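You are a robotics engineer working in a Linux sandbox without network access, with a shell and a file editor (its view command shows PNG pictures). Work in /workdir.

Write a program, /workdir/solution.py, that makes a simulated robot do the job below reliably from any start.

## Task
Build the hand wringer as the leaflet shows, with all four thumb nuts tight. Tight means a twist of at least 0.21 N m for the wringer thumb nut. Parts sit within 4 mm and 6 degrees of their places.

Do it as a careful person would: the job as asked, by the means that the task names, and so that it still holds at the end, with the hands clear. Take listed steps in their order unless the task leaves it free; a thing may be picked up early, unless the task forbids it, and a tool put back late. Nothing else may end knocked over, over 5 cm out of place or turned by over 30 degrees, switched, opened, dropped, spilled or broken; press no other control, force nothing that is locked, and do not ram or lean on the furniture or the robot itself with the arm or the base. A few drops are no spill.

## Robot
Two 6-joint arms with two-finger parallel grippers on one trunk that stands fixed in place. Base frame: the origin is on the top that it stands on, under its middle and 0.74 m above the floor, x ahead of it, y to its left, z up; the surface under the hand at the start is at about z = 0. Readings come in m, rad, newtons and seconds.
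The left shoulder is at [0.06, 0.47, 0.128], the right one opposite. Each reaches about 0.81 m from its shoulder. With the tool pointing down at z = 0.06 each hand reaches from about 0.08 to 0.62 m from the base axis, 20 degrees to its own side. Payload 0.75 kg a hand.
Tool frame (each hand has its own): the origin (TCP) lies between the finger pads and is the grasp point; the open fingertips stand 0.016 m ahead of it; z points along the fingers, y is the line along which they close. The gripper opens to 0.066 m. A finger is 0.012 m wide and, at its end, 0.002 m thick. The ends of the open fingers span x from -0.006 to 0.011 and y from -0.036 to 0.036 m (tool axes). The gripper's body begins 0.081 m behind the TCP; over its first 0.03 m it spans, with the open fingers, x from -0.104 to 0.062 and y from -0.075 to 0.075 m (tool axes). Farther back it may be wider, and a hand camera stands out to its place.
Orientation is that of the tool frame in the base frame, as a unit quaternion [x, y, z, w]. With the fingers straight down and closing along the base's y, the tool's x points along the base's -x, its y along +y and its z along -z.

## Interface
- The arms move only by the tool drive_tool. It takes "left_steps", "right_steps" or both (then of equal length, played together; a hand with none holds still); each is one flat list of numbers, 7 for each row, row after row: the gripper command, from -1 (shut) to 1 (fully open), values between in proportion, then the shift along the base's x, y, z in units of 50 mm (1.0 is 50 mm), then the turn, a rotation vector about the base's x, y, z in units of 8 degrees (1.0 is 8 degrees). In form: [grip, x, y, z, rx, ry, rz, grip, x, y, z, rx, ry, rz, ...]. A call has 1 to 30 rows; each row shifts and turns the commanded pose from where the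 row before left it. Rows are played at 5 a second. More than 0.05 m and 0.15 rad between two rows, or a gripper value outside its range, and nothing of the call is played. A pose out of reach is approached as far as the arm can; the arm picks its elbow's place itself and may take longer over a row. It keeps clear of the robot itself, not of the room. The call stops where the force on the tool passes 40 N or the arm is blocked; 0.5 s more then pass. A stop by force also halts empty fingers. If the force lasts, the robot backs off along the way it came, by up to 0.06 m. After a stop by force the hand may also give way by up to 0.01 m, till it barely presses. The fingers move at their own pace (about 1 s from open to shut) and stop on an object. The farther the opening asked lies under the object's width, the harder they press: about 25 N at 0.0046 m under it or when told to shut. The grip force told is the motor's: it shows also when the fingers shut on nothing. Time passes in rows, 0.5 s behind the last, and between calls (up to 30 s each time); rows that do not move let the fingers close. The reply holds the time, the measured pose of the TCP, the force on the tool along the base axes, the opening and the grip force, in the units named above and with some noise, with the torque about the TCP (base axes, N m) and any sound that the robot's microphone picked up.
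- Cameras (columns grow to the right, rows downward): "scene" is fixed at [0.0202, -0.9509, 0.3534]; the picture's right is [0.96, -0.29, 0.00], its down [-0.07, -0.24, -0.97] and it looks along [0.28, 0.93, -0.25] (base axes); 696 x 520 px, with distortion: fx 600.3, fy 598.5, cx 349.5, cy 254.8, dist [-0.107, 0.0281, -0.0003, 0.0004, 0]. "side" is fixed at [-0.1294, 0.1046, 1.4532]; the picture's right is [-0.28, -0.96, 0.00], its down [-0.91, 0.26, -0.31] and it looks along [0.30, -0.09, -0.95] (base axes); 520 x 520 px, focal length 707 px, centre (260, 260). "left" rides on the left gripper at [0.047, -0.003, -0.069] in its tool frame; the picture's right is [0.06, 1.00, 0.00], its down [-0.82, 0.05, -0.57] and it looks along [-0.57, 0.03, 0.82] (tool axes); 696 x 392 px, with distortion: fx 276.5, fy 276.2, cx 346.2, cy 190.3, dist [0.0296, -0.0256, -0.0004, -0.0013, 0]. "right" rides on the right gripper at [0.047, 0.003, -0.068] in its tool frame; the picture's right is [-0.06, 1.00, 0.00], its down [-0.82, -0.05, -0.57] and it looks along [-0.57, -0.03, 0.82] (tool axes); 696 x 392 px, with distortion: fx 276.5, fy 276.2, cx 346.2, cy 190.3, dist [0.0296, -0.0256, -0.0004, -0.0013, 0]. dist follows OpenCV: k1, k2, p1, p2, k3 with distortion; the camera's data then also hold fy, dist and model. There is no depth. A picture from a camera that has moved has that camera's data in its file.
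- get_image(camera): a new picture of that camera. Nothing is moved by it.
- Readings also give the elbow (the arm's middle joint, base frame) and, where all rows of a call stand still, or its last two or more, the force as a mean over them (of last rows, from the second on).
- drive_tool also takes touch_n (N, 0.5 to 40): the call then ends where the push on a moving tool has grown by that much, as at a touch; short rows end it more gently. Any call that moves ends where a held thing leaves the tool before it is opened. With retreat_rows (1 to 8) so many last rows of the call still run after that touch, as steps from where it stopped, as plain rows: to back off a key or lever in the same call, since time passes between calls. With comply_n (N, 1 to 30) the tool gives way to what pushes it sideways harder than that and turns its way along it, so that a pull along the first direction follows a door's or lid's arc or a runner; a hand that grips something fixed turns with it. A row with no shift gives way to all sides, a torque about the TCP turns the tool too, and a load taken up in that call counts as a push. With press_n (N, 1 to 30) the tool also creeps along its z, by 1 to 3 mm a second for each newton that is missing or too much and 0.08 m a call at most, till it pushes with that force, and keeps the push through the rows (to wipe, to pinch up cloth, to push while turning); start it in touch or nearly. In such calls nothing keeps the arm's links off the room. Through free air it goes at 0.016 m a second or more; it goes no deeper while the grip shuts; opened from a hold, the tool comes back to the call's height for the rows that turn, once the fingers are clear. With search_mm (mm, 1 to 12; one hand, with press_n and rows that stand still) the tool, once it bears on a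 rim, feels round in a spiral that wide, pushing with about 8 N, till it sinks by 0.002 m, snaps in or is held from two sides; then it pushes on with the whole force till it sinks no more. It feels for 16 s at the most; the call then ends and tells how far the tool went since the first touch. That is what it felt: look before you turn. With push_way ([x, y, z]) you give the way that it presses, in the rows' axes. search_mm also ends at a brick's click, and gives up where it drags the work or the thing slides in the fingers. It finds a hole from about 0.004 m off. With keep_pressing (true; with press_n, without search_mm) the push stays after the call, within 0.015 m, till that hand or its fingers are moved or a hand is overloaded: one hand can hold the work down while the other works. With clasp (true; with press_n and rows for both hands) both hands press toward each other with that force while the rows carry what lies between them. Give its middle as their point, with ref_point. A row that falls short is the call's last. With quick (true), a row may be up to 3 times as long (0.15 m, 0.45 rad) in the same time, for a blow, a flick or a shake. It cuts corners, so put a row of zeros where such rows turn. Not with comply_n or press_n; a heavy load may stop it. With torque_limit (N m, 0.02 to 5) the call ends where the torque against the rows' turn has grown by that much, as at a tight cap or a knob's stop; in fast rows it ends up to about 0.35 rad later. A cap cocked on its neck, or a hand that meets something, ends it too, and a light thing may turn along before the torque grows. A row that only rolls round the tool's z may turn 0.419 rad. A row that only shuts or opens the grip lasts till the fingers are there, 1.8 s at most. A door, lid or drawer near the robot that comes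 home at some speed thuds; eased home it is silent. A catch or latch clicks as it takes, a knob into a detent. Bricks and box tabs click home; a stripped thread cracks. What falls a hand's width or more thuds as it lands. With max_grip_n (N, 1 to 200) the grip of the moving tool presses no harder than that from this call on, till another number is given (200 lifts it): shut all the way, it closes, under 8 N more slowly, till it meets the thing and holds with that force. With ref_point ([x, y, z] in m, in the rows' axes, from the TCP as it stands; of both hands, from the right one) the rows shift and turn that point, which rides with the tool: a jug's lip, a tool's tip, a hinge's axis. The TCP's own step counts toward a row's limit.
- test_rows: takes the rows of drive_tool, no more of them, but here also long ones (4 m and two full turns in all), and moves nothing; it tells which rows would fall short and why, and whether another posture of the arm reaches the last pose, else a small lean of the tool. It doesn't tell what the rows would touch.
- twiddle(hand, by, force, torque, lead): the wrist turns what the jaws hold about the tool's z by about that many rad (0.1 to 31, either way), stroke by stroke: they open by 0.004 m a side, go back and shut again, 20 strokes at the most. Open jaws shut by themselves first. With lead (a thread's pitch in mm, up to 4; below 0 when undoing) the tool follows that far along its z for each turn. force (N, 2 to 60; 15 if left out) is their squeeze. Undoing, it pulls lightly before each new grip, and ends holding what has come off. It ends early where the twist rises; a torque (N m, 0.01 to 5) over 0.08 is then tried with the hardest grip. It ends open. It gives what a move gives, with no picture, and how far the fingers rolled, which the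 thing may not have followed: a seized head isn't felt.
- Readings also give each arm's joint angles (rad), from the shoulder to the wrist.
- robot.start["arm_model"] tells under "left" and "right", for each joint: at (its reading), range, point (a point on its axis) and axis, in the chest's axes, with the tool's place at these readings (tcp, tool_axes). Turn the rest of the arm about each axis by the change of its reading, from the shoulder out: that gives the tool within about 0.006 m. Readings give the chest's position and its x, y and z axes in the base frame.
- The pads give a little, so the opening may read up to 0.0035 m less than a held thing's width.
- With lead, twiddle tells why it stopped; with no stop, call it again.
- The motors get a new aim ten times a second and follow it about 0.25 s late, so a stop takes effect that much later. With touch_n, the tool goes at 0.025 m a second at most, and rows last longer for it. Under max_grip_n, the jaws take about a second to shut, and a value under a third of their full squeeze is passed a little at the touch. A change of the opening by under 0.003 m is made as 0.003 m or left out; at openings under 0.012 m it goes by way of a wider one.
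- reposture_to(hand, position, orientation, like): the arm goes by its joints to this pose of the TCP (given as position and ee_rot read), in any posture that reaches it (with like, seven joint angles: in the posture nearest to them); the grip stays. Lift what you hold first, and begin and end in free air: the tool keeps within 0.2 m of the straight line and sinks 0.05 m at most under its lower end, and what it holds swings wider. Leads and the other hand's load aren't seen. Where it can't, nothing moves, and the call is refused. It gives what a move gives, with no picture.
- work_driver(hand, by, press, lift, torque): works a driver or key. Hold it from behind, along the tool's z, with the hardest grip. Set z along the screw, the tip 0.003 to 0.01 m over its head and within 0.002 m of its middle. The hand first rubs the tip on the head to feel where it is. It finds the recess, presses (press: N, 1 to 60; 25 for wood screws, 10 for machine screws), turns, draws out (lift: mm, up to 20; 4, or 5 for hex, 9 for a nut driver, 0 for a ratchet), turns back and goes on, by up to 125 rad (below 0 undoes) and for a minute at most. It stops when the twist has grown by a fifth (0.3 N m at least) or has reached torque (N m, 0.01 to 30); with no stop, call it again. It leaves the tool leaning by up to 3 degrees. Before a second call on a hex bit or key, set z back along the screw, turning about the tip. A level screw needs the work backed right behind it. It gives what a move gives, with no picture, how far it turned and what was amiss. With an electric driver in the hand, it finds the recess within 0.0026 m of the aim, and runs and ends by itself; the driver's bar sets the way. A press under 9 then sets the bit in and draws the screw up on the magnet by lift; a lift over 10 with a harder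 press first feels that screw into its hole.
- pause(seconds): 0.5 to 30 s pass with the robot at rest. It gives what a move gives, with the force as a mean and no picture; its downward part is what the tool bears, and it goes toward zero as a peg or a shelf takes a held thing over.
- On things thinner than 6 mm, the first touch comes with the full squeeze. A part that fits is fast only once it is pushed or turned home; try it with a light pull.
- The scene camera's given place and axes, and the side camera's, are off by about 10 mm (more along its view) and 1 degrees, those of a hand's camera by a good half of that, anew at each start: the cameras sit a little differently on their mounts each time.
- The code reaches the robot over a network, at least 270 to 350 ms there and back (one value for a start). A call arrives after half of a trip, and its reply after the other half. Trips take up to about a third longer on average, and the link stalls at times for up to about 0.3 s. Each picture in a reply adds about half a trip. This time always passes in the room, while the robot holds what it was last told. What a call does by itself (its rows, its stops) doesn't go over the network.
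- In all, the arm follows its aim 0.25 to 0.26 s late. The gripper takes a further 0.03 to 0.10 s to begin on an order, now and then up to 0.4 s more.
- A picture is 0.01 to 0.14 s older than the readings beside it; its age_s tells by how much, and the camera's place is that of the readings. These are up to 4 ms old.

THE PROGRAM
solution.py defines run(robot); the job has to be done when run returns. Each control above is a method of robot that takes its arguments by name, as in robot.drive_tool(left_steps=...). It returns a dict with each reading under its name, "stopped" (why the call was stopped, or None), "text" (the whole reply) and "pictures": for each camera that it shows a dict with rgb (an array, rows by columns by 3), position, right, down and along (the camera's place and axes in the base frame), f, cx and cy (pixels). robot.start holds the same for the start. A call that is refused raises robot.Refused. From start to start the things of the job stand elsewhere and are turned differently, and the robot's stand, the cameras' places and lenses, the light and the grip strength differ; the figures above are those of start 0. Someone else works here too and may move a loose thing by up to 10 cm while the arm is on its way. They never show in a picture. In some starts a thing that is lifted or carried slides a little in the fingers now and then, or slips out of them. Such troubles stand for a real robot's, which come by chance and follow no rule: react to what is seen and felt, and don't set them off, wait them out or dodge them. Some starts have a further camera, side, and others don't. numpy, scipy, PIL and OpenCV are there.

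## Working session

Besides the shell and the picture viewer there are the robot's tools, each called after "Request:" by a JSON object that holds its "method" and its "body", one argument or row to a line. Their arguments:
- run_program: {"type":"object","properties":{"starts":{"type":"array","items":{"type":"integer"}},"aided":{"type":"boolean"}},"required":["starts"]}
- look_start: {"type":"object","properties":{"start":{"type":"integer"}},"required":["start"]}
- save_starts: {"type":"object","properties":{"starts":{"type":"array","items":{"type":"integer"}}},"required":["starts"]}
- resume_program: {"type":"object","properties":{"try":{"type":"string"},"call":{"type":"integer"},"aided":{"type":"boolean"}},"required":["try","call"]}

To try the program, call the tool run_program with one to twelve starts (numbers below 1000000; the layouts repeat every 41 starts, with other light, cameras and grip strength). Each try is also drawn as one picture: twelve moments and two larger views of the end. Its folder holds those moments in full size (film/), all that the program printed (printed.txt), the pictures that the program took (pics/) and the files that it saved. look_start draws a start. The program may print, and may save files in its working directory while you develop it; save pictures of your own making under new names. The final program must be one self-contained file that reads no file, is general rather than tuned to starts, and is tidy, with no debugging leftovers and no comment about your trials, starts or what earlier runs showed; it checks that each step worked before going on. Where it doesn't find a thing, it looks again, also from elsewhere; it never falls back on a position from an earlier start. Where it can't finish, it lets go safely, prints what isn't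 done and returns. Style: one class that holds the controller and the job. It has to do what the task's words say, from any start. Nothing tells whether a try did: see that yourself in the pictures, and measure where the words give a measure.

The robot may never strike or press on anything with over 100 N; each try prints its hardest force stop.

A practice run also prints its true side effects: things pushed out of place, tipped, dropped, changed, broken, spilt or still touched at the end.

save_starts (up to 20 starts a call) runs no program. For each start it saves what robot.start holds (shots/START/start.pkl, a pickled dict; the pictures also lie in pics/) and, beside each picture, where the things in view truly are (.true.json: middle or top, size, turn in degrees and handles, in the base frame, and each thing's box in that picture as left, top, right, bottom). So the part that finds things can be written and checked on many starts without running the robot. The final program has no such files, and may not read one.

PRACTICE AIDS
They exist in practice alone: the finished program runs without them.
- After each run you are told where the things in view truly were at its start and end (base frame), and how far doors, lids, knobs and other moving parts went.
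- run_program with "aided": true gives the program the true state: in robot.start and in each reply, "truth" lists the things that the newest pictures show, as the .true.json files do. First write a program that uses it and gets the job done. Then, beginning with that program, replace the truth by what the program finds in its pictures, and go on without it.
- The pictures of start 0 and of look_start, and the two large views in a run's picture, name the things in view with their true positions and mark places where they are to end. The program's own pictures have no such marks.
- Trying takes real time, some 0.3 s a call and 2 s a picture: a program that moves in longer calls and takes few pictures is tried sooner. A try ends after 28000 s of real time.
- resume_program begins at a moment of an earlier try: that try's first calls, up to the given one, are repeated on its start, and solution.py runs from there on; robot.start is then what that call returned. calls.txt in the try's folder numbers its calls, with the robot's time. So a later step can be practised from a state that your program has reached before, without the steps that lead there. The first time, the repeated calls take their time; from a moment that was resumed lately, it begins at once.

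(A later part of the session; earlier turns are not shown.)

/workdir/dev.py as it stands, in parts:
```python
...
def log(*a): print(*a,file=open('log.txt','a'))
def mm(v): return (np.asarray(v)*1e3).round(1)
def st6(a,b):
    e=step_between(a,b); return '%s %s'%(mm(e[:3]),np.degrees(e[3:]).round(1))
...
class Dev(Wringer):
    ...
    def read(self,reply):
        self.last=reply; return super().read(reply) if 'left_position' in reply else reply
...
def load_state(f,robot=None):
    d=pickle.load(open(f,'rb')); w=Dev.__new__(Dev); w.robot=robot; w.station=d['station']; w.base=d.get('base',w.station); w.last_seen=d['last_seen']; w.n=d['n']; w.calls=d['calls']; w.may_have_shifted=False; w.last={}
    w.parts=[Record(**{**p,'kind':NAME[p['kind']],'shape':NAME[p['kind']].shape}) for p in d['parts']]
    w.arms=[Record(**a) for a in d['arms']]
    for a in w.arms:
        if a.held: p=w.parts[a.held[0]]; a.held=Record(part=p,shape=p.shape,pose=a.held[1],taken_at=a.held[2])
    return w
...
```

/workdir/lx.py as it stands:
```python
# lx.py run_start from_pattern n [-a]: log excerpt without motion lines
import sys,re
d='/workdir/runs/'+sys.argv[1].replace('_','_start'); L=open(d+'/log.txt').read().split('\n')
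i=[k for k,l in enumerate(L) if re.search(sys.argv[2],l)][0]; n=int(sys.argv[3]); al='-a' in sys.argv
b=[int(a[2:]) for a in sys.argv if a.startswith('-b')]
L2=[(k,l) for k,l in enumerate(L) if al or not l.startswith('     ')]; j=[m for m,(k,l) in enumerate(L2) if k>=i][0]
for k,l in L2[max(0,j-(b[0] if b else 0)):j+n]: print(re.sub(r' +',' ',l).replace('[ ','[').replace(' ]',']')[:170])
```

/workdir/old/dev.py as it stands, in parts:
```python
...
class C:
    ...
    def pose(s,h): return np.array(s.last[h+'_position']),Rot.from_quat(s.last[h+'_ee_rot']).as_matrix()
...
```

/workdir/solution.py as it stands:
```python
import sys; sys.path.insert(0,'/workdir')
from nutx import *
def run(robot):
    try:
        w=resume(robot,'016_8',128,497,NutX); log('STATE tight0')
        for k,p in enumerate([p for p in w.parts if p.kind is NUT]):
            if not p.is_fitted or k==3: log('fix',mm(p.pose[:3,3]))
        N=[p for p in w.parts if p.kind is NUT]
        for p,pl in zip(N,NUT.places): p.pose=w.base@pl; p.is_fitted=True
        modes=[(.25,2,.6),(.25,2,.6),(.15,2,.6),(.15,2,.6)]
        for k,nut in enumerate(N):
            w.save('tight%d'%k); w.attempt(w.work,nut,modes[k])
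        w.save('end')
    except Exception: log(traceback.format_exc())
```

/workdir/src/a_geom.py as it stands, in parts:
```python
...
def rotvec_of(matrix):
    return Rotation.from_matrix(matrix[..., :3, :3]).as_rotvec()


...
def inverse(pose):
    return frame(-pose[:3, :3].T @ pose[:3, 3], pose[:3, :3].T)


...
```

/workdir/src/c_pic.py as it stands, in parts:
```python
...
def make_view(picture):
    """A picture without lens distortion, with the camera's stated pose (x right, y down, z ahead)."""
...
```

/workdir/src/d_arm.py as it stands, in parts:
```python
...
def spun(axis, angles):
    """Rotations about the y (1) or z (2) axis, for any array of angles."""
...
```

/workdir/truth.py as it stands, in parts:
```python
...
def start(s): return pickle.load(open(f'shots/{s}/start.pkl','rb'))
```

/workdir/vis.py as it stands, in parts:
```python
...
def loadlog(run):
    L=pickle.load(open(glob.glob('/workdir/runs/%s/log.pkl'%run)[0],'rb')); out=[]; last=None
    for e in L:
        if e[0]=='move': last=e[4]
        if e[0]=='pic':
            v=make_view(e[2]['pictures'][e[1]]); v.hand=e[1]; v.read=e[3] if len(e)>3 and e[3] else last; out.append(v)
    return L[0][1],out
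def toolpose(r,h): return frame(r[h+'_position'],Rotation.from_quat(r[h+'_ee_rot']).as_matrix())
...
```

```bash
cd /workdir && ls runs | tr '\n' ' '; cat > u11.py <<'E'
from dev import *
for run in ('005_start1','005_start2','005_start7'):
    S,V=loadlog(run)
    for h in ('left','right'):
        M0=inverse(toolpose(S,h))@make_view(S['pictures'][h]).pose
        print(run,h,'start',mm(M0[:3,3]),S['pictures'][h]['position'],S['pictures'][h]['right'],S[h+'_position'],S[h+'_ee_rot'])
        for v in [v for v in V if v.hand==h][:9]:
            T=toolpose(v.read,h); M=inverse(T)@v.pose; print('   ',st6(M0,M),' base',mm(v.pose[:3,3]-(T@M0)[:3,3]),'z',T[:3,2].round(2),'x',T[:3,0].round(2))
E
python u11.py
```

```text
003_start0 004_start8 005_start1 005_start13 005_start18 005_start19 005_start2 005_start24 005_start25 005_start29 005_start3 005_start33 005_start4 005_start7 006_start0 006_start1 006_start2 006_start3 007_start0 007_start1 007_start2 008_start1 008_start2 009_start4 009_start8 010_start13 010_start15 010_start18 010_start19 010_start2 010_start24 010_start25 010_start29 010_start34 010_start7 011_start20 011_start23 011_start8 011_start9 012_start20 012_start23 012_start8 012_start9 013_start0 013_start1 013_start20 013_start23 013_start8 013_start9 015_start0 015_start1 015_start2 015_start20 015_start23 015_start3 015_start49 015_start5 015_start6 015_start64 015_start8 015_start9 016_start0 016_start1 016_start10 016_start14 016_start2 016_start20 016_start23 016_start3 016_start5 016_start6 016_start8 016_start9 017_start8 005_start1 left start [ 46.1  -3.1 -68.7] [0.35  0.468 0.272] [-0.059  0.998  0.   ] [0.3947, 0.471, 0.202] [0.001, 1.0, -0.001, -0.01]
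    [ 0.2  0.1 -0.3] [0.1 0.  0. ]  base [-0.   0.1  0.4] z [-0.42  0.01 -0.91] x [-0.91 -0.01  0.42]
    [-0.4  0.1 -0.7] [0.  0.1 0.1]  base [0.5 0.1 0.6] z [-0.17  0.01 -0.98] x [-0.98 -0.    0.17]
    [-0.3  0.4 -0.2] [0.1 0.1 0.1]  base [0.3 0.4 0.2] z [-0.    0.01 -1.  ] x [-1.   -0.01 -0.  ]
    [-0.4  0.  -0.1] [-0.1  0.1  0. ]  base [ 0.4 -0.   0.1] z [ 0.08  0.   -1.  ] x [-1.    0.   -0.08]
    [-0.1  0.1 -0.2] [-0.   0.1  0.1]  base [0.1 0.1 0.2] z [ 0.01  0.01 -1.  ] x [-1.   -0.   -0.01]
    [0.2 0.6 0.1] [0.1 0.  0.1]  base [-0.2  0.6 -0.1] z [ 0.01  0.01 -1.  ] x [-1.   -0.   -0.01]
    [-0.2  0.5 -0.3] [0.1 0.1 0.1]  base [0.1 0.5 0.3] z [ 0.01  0.01 -1.  ] x [-1.   -0.   -0.01]
    [-0.   0.1 -0.1] [-0.  -0.   0.1]  base [0.  0.1 0.1] z [-0.01  0.01 -1.  ] x [-1.   -0.    0.01]
    [-0.1  0.2 -0.1] [0.1 0.1 0.1]  base [0.1 0.2 0.1] z [-0.    0.01 -1.  ] x [-1. -0.  0.]
005_start1 right start [ 47.2   2.  -69. ] [ 0.226 -0.316  0.43 ] [ 0.058  0.998 -0.01 ] [0.2726, -0.318, 0.3605] [-0.001, 1.0, -0.004, -0.007]
    [-0.2  0.3  0.6] [-0.  0. -0.]  base [-0.   0.3 -0.6] z [-0.42  0.01 -0.91] x [-0.91  0.    0.42]
    [-0.2  0.3  0.3] [-0.1 -0.1  0.1]  base [ 0.1  0.4 -0.3] z [-0.19  0.   -0.98] x [-0.98 -0.01  0.19]
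    [-0.6  0.4  0.2] [-0.1 -0.  -0. ]  base [ 0.6  0.4 -0.2] z [-0.01  0.   -1.  ] x [-1.   -0.    0.01]
    [-0.4  0.3  0.3] [-0.1  0.  -0. ]  base [ 0.4  0.3 -0.3] z [ 0.07  0.   -1.  ] x [-1.    0.01 -0.07]
    [-0.2  0.5  0.1] [-0.  -0.1  0. ]  base [ 0.2  0.5 -0.1] z [-0.   -0.01 -1.  ] x [-1. -0.  0.]
    [0.1 0.3 0. ] [-0.  -0.  -0.1]  base [-0.4  0.1 -0. ] z [-0.01 -0.   -1.  ] x [-0.65 -0.76  0.01]
    [0.2 0.4 0.1] [-0.1 -0.  -0. ]  base [-0.4 -0.2 -0.1] z [-0.03  0.17 -0.99] x [-0.   -0.99 -0.17]
    [-0.1  0.5  0.1] [-0.1 -0.  -0. ]  base [ 0.1  0.5 -0.1] z [-0.   -0.01 -1.  ] x [-1.  0.  0.]
    [-0.3  0.3  0.6] [-0.1 -0.1  0.1]  base [ 0.   0.3 -0.7] z [-0.42 -0.01 -0.91] x [-0.91  0.01  0.42]
005_start2 left start [ 48.4  -3.8 -68.7] [0.35  0.468 0.367] [-0.059  0.998 -0.001] [0.397, 0.4717, 0.2978] [0.0, 1.0, -0.001, -0.01]
    [-0.1  0.2  0.4] [-0.  0.  0.]  base [-0.   0.2 -0.4] z [-0.41  0.01 -0.91] x [-0.91 -0.    0.41]
    [-0.1  0.2  0.1] [ 0. -0. -0.]  base [ 0.1  0.2 -0.1] z [-0.18  0.01 -0.98] x [-0.98  0.    0.18]
    [-0.3  0.4 -0.1] [ 0.1 -0.1 -0. ]  base [0.3 0.4 0.1] z [-0.01  0.   -1.  ] x [-1.   -0.01  0.01]
    [-0.2  0.4 -0.3] [ 0.  -0.1  0.1]  base [0.2 0.4 0.4] z [ 0.08  0.   -1.  ] x [-1.    0.   -0.08]
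    [ 0.2  0.4 -0.2] [-0.  0. -0.]  base [-0.2  0.4  0.2] z [ 0.    0.01 -1.  ] x [-1.  0. -0.]
    [-0.1  0.1 -0.5] [-0.1  0.  -0. ]  base [0.1 0.1 0.5] z [ 0.    0.01 -1.  ] x [-1.  0. -0.]
    [-0.5  0.2 -0.2] [-0.1  0.   0. ]  base [0.5 0.2 0.2] z [ 0.01  0.01 -1.  ] x [-1.   -0.   -0.01]
    [-0.2  0.3 -0.3] [-0. -0. -0.]  base [0.2 0.3 0.3] z [-0.01  0.01 -1.  ] x [-1.   -0.    0.01]
    [-0.4  0.3 -0.4] [0. 0. 0.]  base [0.4 0.3 0.4] z [-0.01  0.01 -1.  ] x [-1.   -0.    0.01]
005_start2 right start [ 47.3   3.2 -68.9] [ 0.248 -0.294  0.374] [ 0.058  0.998 -0.013] [0.2941, -0.2978, 0.3047] [-0.001, 1.0, -0.006, -0.006]
    [ 0.5 -0.   0.7] [-0.1 -0.   0. ]  base [-0.7 -0.  -0.4] z [-0.41  0.01 -0.91] x [-0.91  0.    0.41]
    [0.1 0.1 0.3] [-0.1 -0.1  0. ]  base [-0.2  0.1 -0.3] z [-0.18  0.   -0.98] x [-0.98 -0.    0.18]
    [ 0.2 -0.1  0.4] [ 0.1 -0.1  0. ]  base [-0.2 -0.1 -0.4] z [-0.01  0.   -1.  ] x [-1.   -0.    0.01]
    [0.  0.  0.1] [ 0.  -0.1  0. ]  base [-0.   0.  -0.1] z [ 0.07  0.   -1.  ] x [-1.    0.   -0.07]
    [-0.1 -0.1 -0.2] [-0.  -0.1 -0. ]  base [ 0.1 -0.1  0.2] z [-0.01 -0.   -1.  ] x [-1.   -0.01  0.01]
    [-0.4  0.3  0.2] [ 0.1 -0.   0. ]  base [ 0.1  0.5 -0.2] z [-0.02 -0.   -1.  ] x [-0.65 -0.76  0.01]
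    [-0.6  0.1  0.2] [0.1 0.  0.1]  base [-0.1  0.6 -0.1] z [-0.03  0.17 -0.99] x [-0.   -0.99 -0.17]
    [0.1 0.1 0.1] [ 0.  -0.1  0.1]  base [-0.1  0.1 -0.1] z [-0.   -0.01 -1.  ] x [-1. -0.  0.]
    [0.1 0.4 0.5] [ 0.1 -0.1  0.1]  base [-0.3  0.3 -0.4] z [-0.42 -0.01 -0.91] x [-0.91  0.01  0.42]
005_start7 left start [ 48.2  -3.5 -69. ] [0.349 0.465 0.315] [-0.06   0.998  0.004] [0.3957, 0.4688, 0.2451] [0.0, 1.0, 0.001, -0.01]
    [-0.1  0.2  0.3] [ 0.1 -0.   0. ]  base [-0.1  0.2 -0.3] z [-0.41  0.01 -0.91] x [-0.91  0.    0.41]
    [-0.4  0.   0.2] [ 0.1 -0.1 -0. ]  base [ 0.3  0.  -0.3] z [-0.18  0.01 -0.98] x [-0.98  0.    0.18]
    [-0.1 -0.2 -0.2] [-0.1  0.  -0. ]  base [ 0.1 -0.2  0.2] z [-0.01  0.01 -1.  ] x [-1.   -0.01  0.01]
    [ 0.2 -0.2 -0. ] [-0.  -0.1 -0. ]  base [-0.2 -0.2  0. ] z [ 0.08  0.   -1.  ] x [-1.    0.   -0.08]
    [-0.2 -0.1  0.2] [-0.  -0.1 -0. ]  base [ 0.2 -0.1 -0.2] z [-0.    0.01 -1.  ] x [-1. -0.  0.]
    [-0.1 -0.2  0.1] [-0.1 -0.   0. ]  base [ 0.1 -0.2 -0.1] z [ 0.    0.01 -1.  ] x [-1.  0. -0.]
    [-0.3  0.2 -0.2] [-0.  0.  0.]  base [0.3 0.2 0.2] z [ 0.01  0.01 -1.  ] x [-1.    0.   -0.01]
    [-0.1  0.1  0.1] [ 0.  -0.1  0.1]  base [ 0.1  0.1 -0.1] z [-0.01  0.01 -1.  ] x [-1.   -0.    0.01]
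    [ 0.2  0.2 -0.2] [ 0.  -0.1  0.1]  base [-0.2  0.2  0.2] z [-0.01  0.01 -1.  ] x [-1.   -0.    0.01]
005_start7 right start [ 47.3   3.4 -68.8] [ 0.308 -0.46   0.324] [0.058 0.998 0.   ] [0.3541, -0.4628, 0.254] [-0.001, 1.0, 0.0, -0.009]
    [0.1 0.1 0. ] [ 0.  -0.1 -0.1]  base [-0.1  0.1  0. ] z [-0.42 -0.01 -0.91] x [-0.91 -0.    0.42]
    [-0.2  0.1  0.2] [-0.  -0.1 -0. ]  base [ 0.2  0.1 -0.3] z [-0.18 -0.01 -0.98] x [-0.98  0.    0.18]
    [-0.2 -0.   0. ] [ 0. -0. -0.]  base [ 0.2 -0.  -0. ] z [-0.01 -0.   -1.  ] x [-1.    0.    0.01]
    [-0.3 -0.4 -0. ] [-0.   0.  -0.1]  base [ 0.3 -0.4  0.1] z [ 0.08 -0.   -1.  ] x [-1.    0.   -0.08]
    [ 0.1  0.  -0.3] [-0.   0.   0.1]  base [-0.1  0.   0.3] z [ 0.   -0.01 -1.  ] x [-1.   -0.01 -0.  ]
    [-0.5 -0.1  0. ] [ 0.  -0.  -0.1]  base [ 0.4  0.3 -0. ] z [-0.  0. -1.] x [-0.65 -0.76 -0.  ]
    [-1.  -0.5 -0. ] [ 0.1 -0.1 -0. ]  base [0.5 1.  0.2] z [-0.02  0.17 -0.99] x [-0.01 -0.99 -0.17]
    [-0.2  0.  -0.1] [ 0.  0. -0.]  base [0.1 0.  0.1] z [ 0.01 -0.02 -1.  ] x [-1.   -0.   -0.01]
    [ 0.3 -0.2  0.2] [ 0.  -0.1 -0. ]  base [-0.4 -0.2 -0. ] z [-0.42 -0.02 -0.91] x [-0.91  0.01  0.42]
```

```bash
cd /workdir && cat > u10.py <<'E'
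from dev import *
import re,glob
ALL={}
for d in sorted(glob.glob('runs/016_*')):
    L=open(d+'/log.txt').read().split('\n'); C={'left':[], 'right':[]}
    for l in L:
        m=re.match(r' +view (\d+) crept \[(.*)\]',l)
        if m:
            try: v=pickle.load(open(d+'/view%03d.pkl'%int(m[1]),'rb'))
            except Exception: continue
            C[v['hand']].append((v['tool'],v['joints'],np.array(m[2].split(),float)))
    ALL[d]=C
pickle.dump(ALL,open('/tmp/crept.pkl','wb'))
E
python u10.py; cat > u11.py <<'E'
from dev import *
ALL=pickle.load(open('/tmp/crept.pkl','rb'))
def rob(A,y):
    w=np.ones(len(y))
    for _ in range(20):
        x=np.linalg.solve(A.T*w@A+1e-3*np.eye(A.shape[1]),A.T*w@y); r=y-A@x; w=1/(1+(r/.4)**2)
    return x,r
for d,C in ALL.items():
    for h in C:
        if len(C[h])<30: continue
        y=np.concatenate([c for T,j,c in C[h]]); out=[]
        for f in (lambda T,j:np.c_[T[:3,:3],np.eye(3)], lambda T,j:np.c_[T[:3,:3],np.eye(3),spun(2,j[0])[:,:2]], lambda T,j:np.c_[T[:3,:3],spun(2,j[0])[:,:2]]):
            A=np.concatenate([f(T,j) for T,j,c in C[h]]); x,r=rob(A,y); out.append('%.2f %s'%(np.median(np.linalg.norm(r.reshape(-1,3),axis=1)),x.round(1)))
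        print(d[9:],h[0],'%.2f'%np.median(np.linalg.norm(y.reshape(-1,3),axis=1)),' | '.join(out))
E
python u11.py; python -c "
import pickle;s=pickle.load(open('/workdir/shots/0/start.pkl','rb'));p=s['pictures']['left'];print({k:(list(p[k]) if hasattr(p[k],'__len__') and k!='model' else p[k]) for k in p if k!='rgb'},s['left_position'],s['left_ee_rot'])"
```

```text
start0 l 2.21 0.31 [ 1.  -1.2  0.4  0.9  1.1  0.4] | 0.30 [ 1.  -1.2  0.4  0.9  1.   0.4 -0.1  0.1] | 0.44 [ 1.1 -1.2  0.1 -0.3  1.3]
start0 r 0.64 0.27 [ 0.5  0.1  0.3  0.5 -0.2  0.2] | 0.26 [ 0.5  0.1  0.2  0.4 -0.1  0.2 -0.  -0.1] | 0.28 [ 0.5  0.1  0.1  0.2 -0.4]
start1 l 1.65 0.25 [ 1.1  0.1  0.3  1.1 -0.   0.4] | 0.24 [ 1.1  0.1  0.2  0.9 -0.1  0.4  0.   0.2] | 0.35 [ 1.2  0.1 -0.1  0.7  0.9]
start1 r 1.00 0.25 [-0.2  0.8  0.4  0.  -0.4  0.2] | 0.25 [-0.2  0.8  0.4  0.  -0.5  0.2  0.   0. ] | 0.30 [-0.2  0.9  0.2 -0.2 -0.3]
start10 l 2.10 0.24 [ 0.1  1.3  0.6 -0.  -1.3  0.6] | 0.23 [ 0.1  1.3  0.7 -0.1 -1.3  0.6  0.1  0. ] | 0.45 [ 0.3  1.4  0.2  1.  -0.9]
start10 r 0.70 0.28 [-0.4 -0.3  0.2 -0.5  0.1  0.3] | 0.28 [-0.4 -0.3  0.2 -0.6  0.1  0.3  0.  -0.1] | 0.34 [-0.4 -0.3 -0.1 -0.2  0.4]
start14 l 1.90 0.27 [ 0.3  1.6  0.7  0.3 -1.3  0.5] | 0.28 [ 0.3  1.6  0.7  0.3 -1.2  0.5  0.1 -0.1] | 0.47 [ 0.5  1.5  0.2  1.1 -0.8]
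start14 r 0.84 0.25 [-0.4  0.1  0.  -0.7 -0.1  0.4] | 0.25 [-0.4  0.1  0.  -0.7 -0.2  0.4  0.  -0. ] | 0.36 [-0.4  0.1 -0.4 -0.6  0.4]
start20 l 1.87 0.24 [-1.4 -0.1  0.4 -1.3  0.   0.3] | 0.24 [-1.4 -0.1  0.4 -1.3 -0.   0.3 -0.   0.1] | 0.37 [-1.4 -0.1  0.1 -0.7 -0.9]
start20 r 1.02 0.25 [ 0.  -0.6  0.5  0.1  0.6  0.4] | 0.24 [ 0.  -0.6  0.5  0.   0.7  0.4  0.  -0. ] | 0.31 [ 0.2 -0.5  0.1  0.5  0.5]
start23 l 2.20 0.28 [-0.5  1.4  0.6 -0.4 -1.6  0.6] | 0.27 [-0.5  1.4  0.7 -0.6 -1.5  0.6  0.2  0.1] | 0.45 [-0.3  1.5  0.1  1.  -1.3]
start23 r 1.16 0.20 [-0.8 -0.2  0.3 -0.9  0.1  0.3] | 0.19 [-0.8 -0.2  0.2 -0.9  0.2  0.3 -0.1 -0.1] | 0.32 [-0.7 -0.3 -0.  -0.5  0.7]
start3 l 1.81 0.24 [ 1.1 -0.1  0.3  1.4  0.1  0.4] | 0.26 [ 1.1 -0.1  0.4  1.4  0.2  0.5  0.1 -0. ] | 0.52 [ 1.2 -0.2 -0.1  0.9  1.2]
start3 r 0.97 0.27 [ 0.2  0.8  0.4  0.2 -0.7  0.3] | 0.28 [ 0.2  0.8  0.5  0.1 -0.7  0.3  0.1 -0. ] | 0.33 [ 0.3  0.8  0.2 -0.3 -0.5]
start5 l 1.99 0.25 [ 0.9  1.4  0.3  0.9 -1.4  0.5] | 0.25 [ 0.9  1.4  0.4  0.8 -1.4  0.5  0.  -0. ] | 0.63 [ 1.3  1.2  0.   1.4 -0.6]
start5 r 0.95 0.27 [-0.9  0.8  0.6 -0.7 -0.6  0.4] | 0.27 [-0.9  0.8  0.6 -0.7 -0.6  0.4  0.   0. ] | 0.44 [-0.8  0.7  0.2 -0.7 -0.1]
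start6 l 1.61 0.27 [-0.3  1.   0.6  0.  -1.1  0.4] | 0.27 [-0.3  1.   0.6  0.  -1.1  0.4 -0.1  0.1] | 0.39 [-0.2  1.   0.2  0.9 -0.6]
start6 r 0.60 0.28 [-0.6  0.1  0.4 -0.3  0.1  0.4] | 0.29 [-0.6  0.2  0.4 -0.4  0.1  0.4  0.  -0.1] | 0.31 [-0.5  0.1  0.1 -0.1  0.3]
start8 l 1.82 0.28 [-1.   0.8  0.7 -1.1 -0.8  0.6] | 0.28 [-1.   0.8  0.7 -1.1 -0.7  0.6  0.1 -0. ] | 0.38 [-0.9  0.8  0.1 -0.  -1.3]
start8 r 0.97 0.26 [-0.6 -0.3  0.1 -0.5  0.5  0.3] | 0.26 [-0.6 -0.3  0.1 -0.5  0.5  0.3  0.1 -0. ] | 0.39 [-0.5 -0.3 -0.2  0.1  0.7]
start9 l 1.31 0.27 [ 0.9 -0.3  0.4  1.   0.3  0.4] | 0.27 [ 0.9 -0.3  0.4  1.   0.3  0.4 -0.   0. ] | 0.41 [ 1.1 -0.3  0.   0.6  1. ]
start9 r 0.55 0.27 [ 0.1  0.5  0.1  0.2 -0.4  0.1] | 0.25 [ 0.1  0.6  0.1  0.  -0.3  0.1  0.1 -0.2] | 0.27 [ 0.2  0.6 -0.  -0.1 -0.4]
{'position': [np.float64(0.242), np.float64(-0.0009), np.float64(0.2991)], 'right': [np.float64(-0.0501), np.float64(0.9984), np.float64(0.0269)], 'down': [np.float64(0.8246), np.float64(0.0261), np.float64(0.5651)], 'along': [np.float64(0.5635), np.float64(0.0505), np.float64(-0.8245)], 'f': 276.5, 'cx': 346.2, 'cy': 190.3, 'fy': 276.2, 'dist': [np.float64(0.0296), np.float64(-0.0256), np.float64(-0.0004), np.float64(-0.0013), np.float64(0.0)], 'model': 'radial', 'age_s': 0.018} [0.2871, 0.0022, 0.2296] [0.005, 1.0, 0.012, -0.006]
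```

```bash
cd /workdir && cat > u11.py <<'E'
from dev import *
import glob
ALL=pickle.load(open('/tmp/crept.pkl','rb'))
def rob(A,y):
    w=np.ones(len(y))
    for _ in range(20):
        x=np.linalg.solve(A.T*w@A+1e-3*np.eye(A.shape[1]),A.T*w@y); r=y-A@x; w=1/(1+(r/.4)**2)
    return x,r
for d,C in ALL.items():
    w=load_state(d+'/state_cal.pkl'); out=[]
    for arm in w.arms:
        h=arm.hand
        y=np.concatenate([c for T,j,c in C[h]]); A=np.concatenate([np.c_[T[:3,:3],np.eye(3)] for T,j,c in C[h]]); x,r=rob(A,y)
        out.append('%s %s %s'%(mm(arm.stated[:3,3]),(arm.stated[:3,3]*1e3+x[:3]).round(1),np.degrees(rotvec_of(arm.stated)).round(1)))
    print(d[9:],*out)
for h in ('left','right'):
    M=[]
    for f in glob.glob('shots/*/start.pkl'):
        S=pickle.load(open(f,'rb')); M.append((inverse(toolpose(S,h))@make_view(S['pictures'][h]).pose)[:3,3])
    print(h,mm(np.mean(M,0)),mm(np.std(M,0)),len(M))
E
python u11.py
```

```text
start0 [ 45.9  -1.9 -69. ] [ 46.9  -3.1 -68.6] [-28.1 -26.3  83.7] [ 46.6   2.6 -68.9] [ 47.    2.7 -68.6] [-26.9 -28.4  90.3]
start1 [ 46.1  -3.1 -68.7] [ 47.2  -3.  -68.4] [-28.2 -26.5  83.6] [ 47.2   2.  -69. ] [ 47.    2.9 -68.5] [-26.8 -28.6  90.2]
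start10 [ 46.8  -4.1 -69.1] [ 46.9  -2.8 -68.4] [-28.1 -26.4  83.7] [ 47.6   3.1 -68.6] [ 47.2   2.8 -68.4] [-27.  -28.6  90.2]
start14 [ 46.6  -4.5 -69.3] [ 46.8  -2.9 -68.6] [-28.  -26.3  83.7] [ 47.4   2.6 -68.5] [ 47.    2.7 -68.5] [-26.9 -28.5  90.3]
start2 [ 48.4  -3.8 -68.7] [ 47.1  -2.9 -68.4] [-28.1 -26.5  83.6] [ 47.3   3.2 -68.9] [ 47.1   2.8 -68.4] [-26.9 -28.5  90.2]
start20 [ 48.6  -2.8 -68.9] [ 47.1  -2.9 -68.5] [-28.2 -26.4  83.6] [ 47.    3.3 -68.9] [ 47.    2.7 -68.4] [-26.9 -28.5  90.2]
start23 [ 47.4  -4.2 -69.2] [ 46.9  -2.8 -68.6] [-28.  -26.4  83.6] [ 47.8   2.9 -68.9] [ 47.    2.7 -68.6] [-26.9 -28.4  90.2]
start3 [ 46.   -2.9 -68.9] [ 47.1  -2.9 -68.6] [-28.1 -26.4  83.5] [ 46.8   2.  -69. ] [ 47.    2.8 -68.5] [-26.9 -28.5  90.1]
start5 [ 45.9  -4.  -69. ] [ 46.9  -2.6 -68.6] [-27.9 -26.4  83.7] [ 47.    2.1 -67.8] [ 46.    2.9 -67.2] [-26.7 -28.6  90.3]
start6 [ 47.5  -3.8 -69. ] [ 47.2  -2.8 -68.4] [-28.2 -26.5  83.7] [ 47.7   2.6 -68.8] [ 47.1   2.7 -68.3] [-27.  -28.5  90.2]
start8 [ 47.9  -3.6 -69.2] [ 46.9  -2.8 -68.4] [-28.  -26.4  83.7] [ 47.6   3.  -68.6] [ 47.    2.7 -68.5] [-26.9 -28.4  90.3]
start9 [ 46.1  -2.6 -68.9] [ 47.   -2.9 -68.5] [-28.1 -26.4  83.7] [ 47.    2.3 -68.7] [ 47.1   2.8 -68.6] [-26.9 -28.5  90.2]
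left [ 47.1  -3.1 -68.8] [1.1 1.  0.7] 42
right [ 47.    2.9 -68.5] [1.1 0.4 1.1] 42
```

```bash
cd /workdir && cat > u11.py <<'E'
from dev import *
import glob
ALL=pickle.load(open('/tmp/crept.pkl','rb'))
for d,C in ALL.items():
    n=int(d.split('start')[1]); S=pickle.load(open('shots/%d/start.pkl'%n,'rb')); out=[]
    for h in C:
        R0=toolpose(S,h)[:3,:3]
        y=np.array([c for T,j,c in C[h]]); A=np.array([np.eye(3)-T[:3,:3]@R0.T for T,j,c in C[h]]); o=h[0]+' %.2f'%np.median(np.linalg.norm(y,axis=1))
        for k in (5+(h=='right'),12,999):
            a=A[:k].reshape(-1,3); b=np.linalg.solve(a.T@a+.1*np.eye(3),a.T@y[:k].ravel()); r=np.linalg.norm((y-A@b)[:,:2],axis=1); o+='  %s %.2f %.2f'%(b.round(1),np.median(r),np.percentile(r,85))
        out.append(o)
    print(d[9:],*out,sep='\n   ')
E
python u11.py
```

```text
start0
   l 2.21  [0.9 1.1 0.3] 0.23 0.41  [0.9 1.2 0.4] 0.19 0.40  [0.9 1.1 0.5] 0.19 0.38
   r 0.64  [ 0.5 -0.  -0. ] 0.22 0.43  [ 0.5 -0.1  0.1] 0.19 0.41  [ 0.5 -0.1  0.2] 0.21 0.37
start1
   l 1.65  [ 1.1 -0.1  0.3] 0.19 0.33  [ 1.1 -0.1  0.3] 0.20 0.28  [ 1.1 -0.1  0.3] 0.18 0.32
   r 1.00  [ 0.  -0.5  0.8] 0.46 0.62  [ 0.1 -0.7  0.7] 0.37 0.64  [-0.1 -0.6  0.4] 0.33 0.57
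start10
   l 2.10  [-0.  -1.4  0.6] 0.17 0.32  [-0.  -1.3  0.6] 0.17 0.34  [-0.  -1.3  0.7] 0.16 0.30
   r 0.70  [-0.5 -0.   0.1] 0.36 0.54  [-0.5 -0.   0.1] 0.35 0.53  [-0.4  0.2  0.1] 0.23 0.39
start14
   l 1.90  [ 0.3 -1.7  0.3] 0.37 0.62  [ 0.4 -1.5  0.4] 0.27 0.48  [ 0.3 -1.5  0.4] 0.26 0.45
   r 0.84  [-0.5 -0.3  0.1] 0.37 0.51  [-0.5 -0.2  0.3] 0.28 0.45  [-0.6 -0.2  0.4] 0.23 0.43
start2
   l 2.34  [-1.1 -1.   0.2] 0.26 0.34  [-1.1 -1.   0.3] 0.25 0.32  [-1.1 -1.   0.5] 0.23 0.33
   r 0.66  [-0.3  0.5  0.4] 0.16 0.34  [-0.3  0.5  0.5] 0.18 0.31  [-0.3  0.4  0.5] 0.17 0.31
start20
   l 1.87  [-1.4  0.1  0.3] 0.25 0.37  [-1.3  0.   0.2] 0.23 0.38  [-1.4  0.1  0.4] 0.22 0.37
   r 1.02  [-0.   0.5  0.4] 0.28 0.46  [0.  0.5 0.5] 0.26 0.39  [0.  0.6 0.4] 0.23 0.36
start23
   l 2.20  [-0.5 -1.5  0.8] 0.26 0.41  [-0.5 -1.5  0.7] 0.26 0.43  [-0.5 -1.5  0.6] 0.26 0.39
   r 1.16  [-0.8  0.2 -0. ] 0.24 0.37  [-0.8  0.2  0.1] 0.20 0.36  [-0.8  0.1  0.2] 0.17 0.28
start3
   l 1.81  [1.2 0.1 0.1] 0.33 0.46  [ 1.2 -0.   0.2] 0.31 0.55  [1.3 0.1 0.3] 0.30 0.46
   r 0.97  [ 0.2 -0.8  0.7] 0.22 0.36  [ 0.2 -0.7  0.6] 0.22 0.32  [ 0.1 -0.7  0.4] 0.21 0.34
start5
   l 1.99  [ 0.9 -1.3  0.6] 0.23 0.41  [ 0.9 -1.4  0.5] 0.20 0.35  [ 0.9 -1.4  0.5] 0.21 0.32
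   r 0.95  [-0.8 -0.6  0.5] 0.35 0.54  [-0.8 -0.7  0.4] 0.31 0.50  [-0.7 -0.7  0.3] 0.28 0.50
start6
   l 1.61  [-0.1 -1.   0.6] 0.29 0.49  [-0.2 -1.1  0.5] 0.27 0.47  [-0.1 -1.   0.4] 0.25 0.42
   r 0.60  [-0.3 -0.1  0.6] 0.34 0.58  [-0.3 -0.1  0.3] 0.33 0.57  [-0.4 -0.   0.3] 0.29 0.48
start8
   l 1.82  [-0.9 -0.8 -0.1] 0.35 0.52  [-1.  -0.7  0.3] 0.29 0.49  [-1.1 -0.7  0.6] 0.24 0.37
   r 0.97  [-0.5  0.3  0.6] 0.39 0.61  [-0.5  0.3  0.6] 0.38 0.59  [-0.5  0.4  0.2] 0.29 0.47
start9
   l 1.31  [1.  0.2 0.4] 0.22 0.43  [1.  0.2 0.3] 0.21 0.41  [1.  0.2 0.3] 0.23 0.39
   r 0.55  [ 0.1 -0.5  0.2] 0.22 0.36  [ 0.2 -0.5  0.1] 0.22 0.35  [ 0.1 -0.5  0.1] 0.22 0.34
```

```bash
cd /workdir && grep -n -E "stroke|NUT|STATE" runs/017_start8/log.txt | head -40; python lx.py 017_8 'stroke' 26 -a; grep -E "^.*(t=|#)" runs/017_start8/calls.txt | sed -n 1,3p; tail -n +505 runs/017_start8/calls.txt | head -12 | cut -c1-200
```

```text
1:STATE tight0
3:STATE tight0 call 497 t 1283 cpu 1
4:NUT (0.25, 2, 0.6) [454.7  95.4 171. ]
11:  stroke 19 lean 24
73:  stroke 7 lean 48
230:  stroke 7 lean 48
307:STATE tight1 call 707 t 1780 cpu 5
308:NUT (0.25, 2, 0.6) [398.7  95.6 171. ]
315:  stroke 28 lean 0
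360:  stroke 12 lean 0
432:  stroke 12 lean 0
529:STATE tight2 call 852 t 2166 cpu 9
530:NUT (0.15, 2, 0.6) [ 454.2 -101.4  171. ]
537:  stroke 19 lean 24
597:  stroke 7 lean 48
739:  stroke 7 lean 48
816:STATE tight3 call 1049 t 2636 cpu 12
817:NUT (0.15, 2, 0.6) [ 398.2 -101.2  171. ]
823:  stroke 28 lean 0
868:  stroke 12 lean 0
941:  stroke 12 lean 0
1038:STATE end call 1194 t 3018 cpu 15
 stroke 19 lean 24
 view 1002 crept [-0.7 0.5 0.8]
 NT start v1002 [451. 98. 171.] {'yaw': -64.0, 'tilt': 0, 'foot_top_z': [0.163, 0.178]} [(array([422., 1., 156.]), None, 0)]
 l open 0.0 -> w27.5 f11.7
 l t=1307 #506 n18 err [0.3 0.1 -0.9] [-0.4 -1.8 5.6 2.3 -5.9 -5.6] [-10.8 6.3 0.5] w27.5 
 TW end False ang 139.5 twist -0.137 [-0.04 -0.11 0.12] [-10.8 6.3 0.5] w27.5 f12.0
 l open 35.0 -> w35.5 f0.1
 l t=1314 #508 n19 err [-1. -0.2 -0.8] [-3. 0.4 2.9 4. 1.2 -2.2] [-8.3 11.7 -4.2] w35.5 
 l open 0.0 -> w26.9 f11.9
 l t=1321 #510 n18 err [0.7 1.2 -1.4] [3.5 -3.8 12.1 -2.7 -8.8 1.1] [-10.5 6.6 0.3] w26.6 
 TW end False ang 139.6 twist -0.201 [0. -0.12 0.17] [-10.5 6.6 0.3] w26.6 f10.7
 l open 35.0 -> w34.6 f0.0
 l t=1329 #512 n19 err [-0.1 0.1 -1.] [-0.7 -0.9 5.5 2.1 -3.6 -5.3] [-1.1 2.2 0.3] w34.6 
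 l open 0.0 -> w27.2 f11.1
 l t=1336 #514 n18 err [0.5 1.1 -1.3] [1. -0.2 3.8 3.5 -1.4 -5.2] [-10.8 7.3 -0.2] w27.2 
 TW end False ang 139.5 twist -0.140 [0.06 -0.14 0.11] [-10.8 7.3 -0.2] w27.2 f11.9
 l open 35.0 -> w35.2 f0.1
 l t=1343 #516 n19 err [-0.8 0.8 -0.1] [2. -5. 7.2 -6.3 -1.9 2.1] [-9.2 10.6 -3.8] w35.2 
 l open 0.0 -> w27.2 f11.3
 l t=1350 #518 n18 err [0.8 1.5 -0.3] [3.1 -2.9 6. 0.2 -3.3 -3.] [-11.5 7. 0.3] w26.6 
 TW end False ang 139.5 twist -0.178 [-0.03 -0.14 0.14] [-11.5 7. 0.3] w26.6 f10.7
 l open 35.0 -> w34.6 f0.1
 l t=1358 #520 n19 err [-0.5 0.6 0.5] [-0. 1.6 -4.7 0.3 7.9 1.3] [-7.4 12.5 -3.6] w34.6 
 l open 0.0 -> w27.2 f12.1
 l t=1364 #522 n18 err [0.5 0.5 0.1] [1.6 9. -16.2 -1.2 15.2 -5.6] [-11.5 7.6 -0.5] w27.2 
 TW end False ang 139.8 twist -0.195 [-0.01 -0.16 0.17] [-11.5 7.6 -0.5] w27.2 f11.7
505 1302.2 s drive_tool
506 1306.9 s drive_tool
507 1309.3 s drive_tool
508 1314.3 s drive_tool
509 1316.0 s drive_tool
510 1321.4 s drive_tool
511 1323.8 s drive_tool
512 1328.8 s drive_tool
513 1330.6 s drive_tool
514 1336.0 s drive_tool
515 1338.3 s drive_tool
516 1343.3 s drive_tool
```

```bash
cd /workdir && python lx.py 016_14 'view 72 ' 42 -a; python lx.py 016_14 'view 129 ' 22 -a
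```

```text
 view 72 crept [1.6 -0.6 -0.]
 grip v72l 0.79 share 0.82 [0.5 -0.2 0.4] [0.2 0.3 0.] T[0.4 -0.1 0.2] t0
 l t=752 #278 n27 err [2.5 -0. -0.1] [2.4 6.3 -9.5 2.8 1.1 -0.3] [-8. 7.5 -4.2] w15.5 
 view 73 crept [0.9 -2.9 -0.6]
 grip v73l 0.79 share 0.82 [0.1 -0. -0.] [-0.1 -0.3 -0.] T[0.7 1.5 1.2] t0
 aim v73 [0.1 -1.2 0.1] [0. 0.1 -0.] lean 15 off [-11.6 -2.7 -0.6]
 l t=754 #280 n3 err [-0.8 -0.1 -0.9] [-1.2 3.1 -3.1 0.1 6. -3.5] [-9.9 9.1 -5.3] w15.5 
 l t=756 #281 n5 err [-1.3 -1.5 1.2] [-1.9 -3.3 1.8 -4.8 -3.5 8.3] [10.2 -11.3 2.7] w15.5 
 l t=759 #282 n6 err [1. -0. 0.9] [-0.3 5.6 -12. 4.4 8.1 -2.6] [9.3 -11. 4.2] w15.5 
 l t=761 #283 n6 err [-0.2 0.2 -0.3] [0.5 -0.2 1.2 -1.5 0.3 -1.2] [9.7 -11.5 4.] w15.5 
 entry [-0.2 0.2 -0.4] [-0. 0.1 0.1]
 l t=763 #284 n5 err [0.2 -0.5 5.3] [-0. -4.8 -8.4 -0.8 3.3 -3.] [8.5 -9.5 5.9] w15.5 
 l t=769 #285 n25 err [0. -1.3 5.1] [-3.1 -9.4 1.3 4.5 -8.5 -5.6] [11.3 -10.9 4.8] w15.5 
 FEEL [0.3 -0.5 5.3] [-0.5 -0.3 0.2] -> [0.1 -1.4 5.1] [-0.6 -0.8 0.1]
 view 74 crept [0.8 -3. 0.1]
 grip v74l 0.77 share 0.79 [-0. 0.1 -0.1] [0.3 -0.4 0.1] T[0.3 1.4 1.1] t0
 l t=772 #287 n5 err [-0.3 -1.4 19.6] [-3.6 -33.4 -3.2 4.6 -10. -5.6] [4.5 -6.2 11.9] w15.8 
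 l t=778 #288 n25 err [0.1 -1. 19.1] [-2.9 -27.6 -12. 5.3 -0. -3.9] [5.4 -3.4 11.9] w15.8 
 FEEL [0. -1.6 19.8] [-1.9 -2. 0.] -> [0.4 -1.2 19.3] [-1.6 -1.7 0.1]
 lowered False [0.4 -1.2 47.2] [-1.6 -1.7 0.1]
 l t=780 #289 n4 err [-1.5 -0.1 -3.5] [-1.8 -5.7 21. -1.3 -13.2 -5.9] [-9.5 8.9 -4.4] w15.5 
 l t=782 #290 n3 err [0.2 1.3 0.6] [2.4 -8.1 11.7 -1.2 -9.1 -0.9] [9.6 -10.7 4.3] w15.5 
 view 75 crept [1. -3.1 0.1]
 grip v75l 0.75 share 0.82 [-0. 0. -0.3] [0.2 -1.4 0.] T[0.1 1.5 1.7] t2
 aim v75 [0.4 -1.3 0.6] [-0. 0.1 -0.] lean 17 off [-13.7 -1.7 1.]
 l t=785 #292 n3 err [1.3 -0. -1.2] [-0.9 10.8 -14.1 7.2 10.6 0.7] [-9.5 9.7 -4.4] w15.5 
 l t=787 #293 n5 err [0.1 -1.2 1.6] [-0.1 3.4 -11.2 -3.7 5.9 0.5] [9. -10.8 3.5] w15.5 
 l t=789 #294 n6 err [-1.1 -0.7 0.3] [-3.3 -5.2 8.6 2.6 -7.3 -1.] [9.2 -10.7 3.5] w15.5 
 l t=791 #295 n6 err [-0.2 0.8 -0.5] [0. -2.5 5.9 2. -2. -1.3] [9.7 -10.5 3.] w15.5 
 l t=794 #296 n6 err [1.1 1. -0.] [3.8 -0.3 0.2 -2.8 -0.7 1.] [6.6 -6.7 2.1] w15.5 
 entry [1.1 1. -0.] [-0.1 0.1 0.1]
 l t=796 #297 n5 err [1.6 1. 3.8] [2.5 -3.2 -6. 2.4 2.1 -4.1] [8.2 -8.2 6.1] w15.5 
 l t=802 #298 n25 err [0.7 -0.9 4.] [0.3 -1.2 -10.3 -1.6 2.9 -3.8] [10.7 -10.1 4.5] w15.5 
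 FEEL [1.6 1. 3.8] [-0.3 -0.4 0.4] -> [0.7 -1. 4.] [-0.5 -0.3 0.3]
 view 76 crept [0.7 -3. -0.]
 grip v76l 0.74 share 0.78 [0.1 0.1 -0.2] [0.5 -0.3 0.1] T[0.5 2.2 1.8] t0
 l t=804 #300 n4 err [0.5 -0.6 15.4] [-1.1 -19.2 -15.1 2.7 5.9 -2.4] [4.9 -7.2 10.] w15.5 
 l t=810 #301 n25 err [1.9 0.9 0.9] [4.1 6. -13.4 -1.6 11. 1.4] [10.7 -9.4 3.4] w13.9 
 FEEL [0.6 -0.7 15.5] [-1.2 -1.2 0.1] -> [1.8 1. 0.8] [0.1 0.2 0.3]
 l t=812 #302 n4 err [2.6 1.7 9.7] [2.8 -10.1 -12.6 7.4 8.5 -4.9] [6.6 -5.9 6.5] w13.2 
 l t=818 #303 n25 err [3.3 1.3 -0.3] [3.6 8. -11.7 6.6 6.7 -6.] [13.4 -11.6 1.6] w10.9 
 FEEL [2.7 1.7 9.8] [-0.4 -0.9 0.5] -> [3.3 1.4 -0.3] [0.3 -0.2 0.6]
 view 129 crept [0.3 -2.7 -0.2]
 grip v129l 0.77 share 0.84 [-0. -0. 0.] [0.1 -0.1 0.] T[0.7 0.9 2.1] t0
 aim v129 [-0.5 -0.7 -0.3] [-0.2 -0.2 0.] lean 15 off [-15.5 -2.1 0.6]
 l t=1111 #434 n3 err [-0.3 0.9 -1.9] [-0.7 0.9 4.4 3.7 1.7 -2.5] [-10.3 9.9 -5.1] w16.5 
 l t=1113 #435 n5 err [1.2 -0.6 1.1] [0.4 -0.6 -1.5 1.3 -5.7 -0.3] [9.9 -12.7 4.5] w16.5 
 l t=1115 #436 n6 err [-0.2 -0.3 1.] [2.2 1.7 -7.1 -8. 5.6 2.4] [9. -10.8 4.2] w16.5 
 entry [-0.2 -0.3 0.9] [-0.3 0.3 -0.]
 l t=1117 #437 n5 err [0.8 0.7 5.8] [0.8 -11.2 1.4 3.6 -5.1 -4.2] [6.2 -6.3 4.2] w16.5 
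 l t=1124 #438 n25 err [1.8 1.2 1.3] [2. 1.9 -7. 5.7 4.6 -4.7] [10.9 -10.2 3.] w15.5 
 FEEL [1. 0.7 5.9] [-0.5 -0.7 0.2] -> [1.9 1.3 1.4] [0.1 -0.3 0.4]
 view 130 crept [0.3 -3. -0.1]
 grip v130l 0.57 share 0.74 [-0.2 -0. -0.2] [-0.9 -0.9 -0.2] T[1.3 1.5 5.5] t12
 l t=1126 #440 n4 err [1.6 -0.3 12.4] [-1.3 -19.7 -3.5 9. -7.9 -0.7] [6.8 -5.6 7.9] w15.5 
 l t=1132 #441 n25 err [3.1 1.2 -0.1] [4.1 -1.9 5.1 5. -11.9 -3.8] [11.6 -10.9 3.6] w13.9 
 FEEL [1.8 -0.5 12.6] [-1. -1.6 -0.1] -> [3.1 1.2 -0.] [-0.2 -0.5 0.3]
 l t=1134 #442 n4 err [1.4 1.2 2.] [2. -7.9 8. 4.1 -10.1 -6.3] [-1.4 2.1 0.6] w13.5 
 l t=1136 #443 n4 err [1.8 0.3 -0.3] [1.1 1.8 -1.2 5.1 -3.5 -5.8] [3.7 -3.8 8.8] w13.2 
 lowered True [1.8 0.3 -1.7] [-0. -0.3 0.3]
 !! #444 None ['heard: thud']
 l open 22.2 -> w22.1 f0.1
 l t=1141 #445 n9 err [-0.2 -0.4 -3.8] [-0.2 -0.1 12.7 -1.4 -10.3 -2.5] [-10.6 10. -5.3] w22.1 
 view 131 crept [0.6 -2.9 0.1]
```

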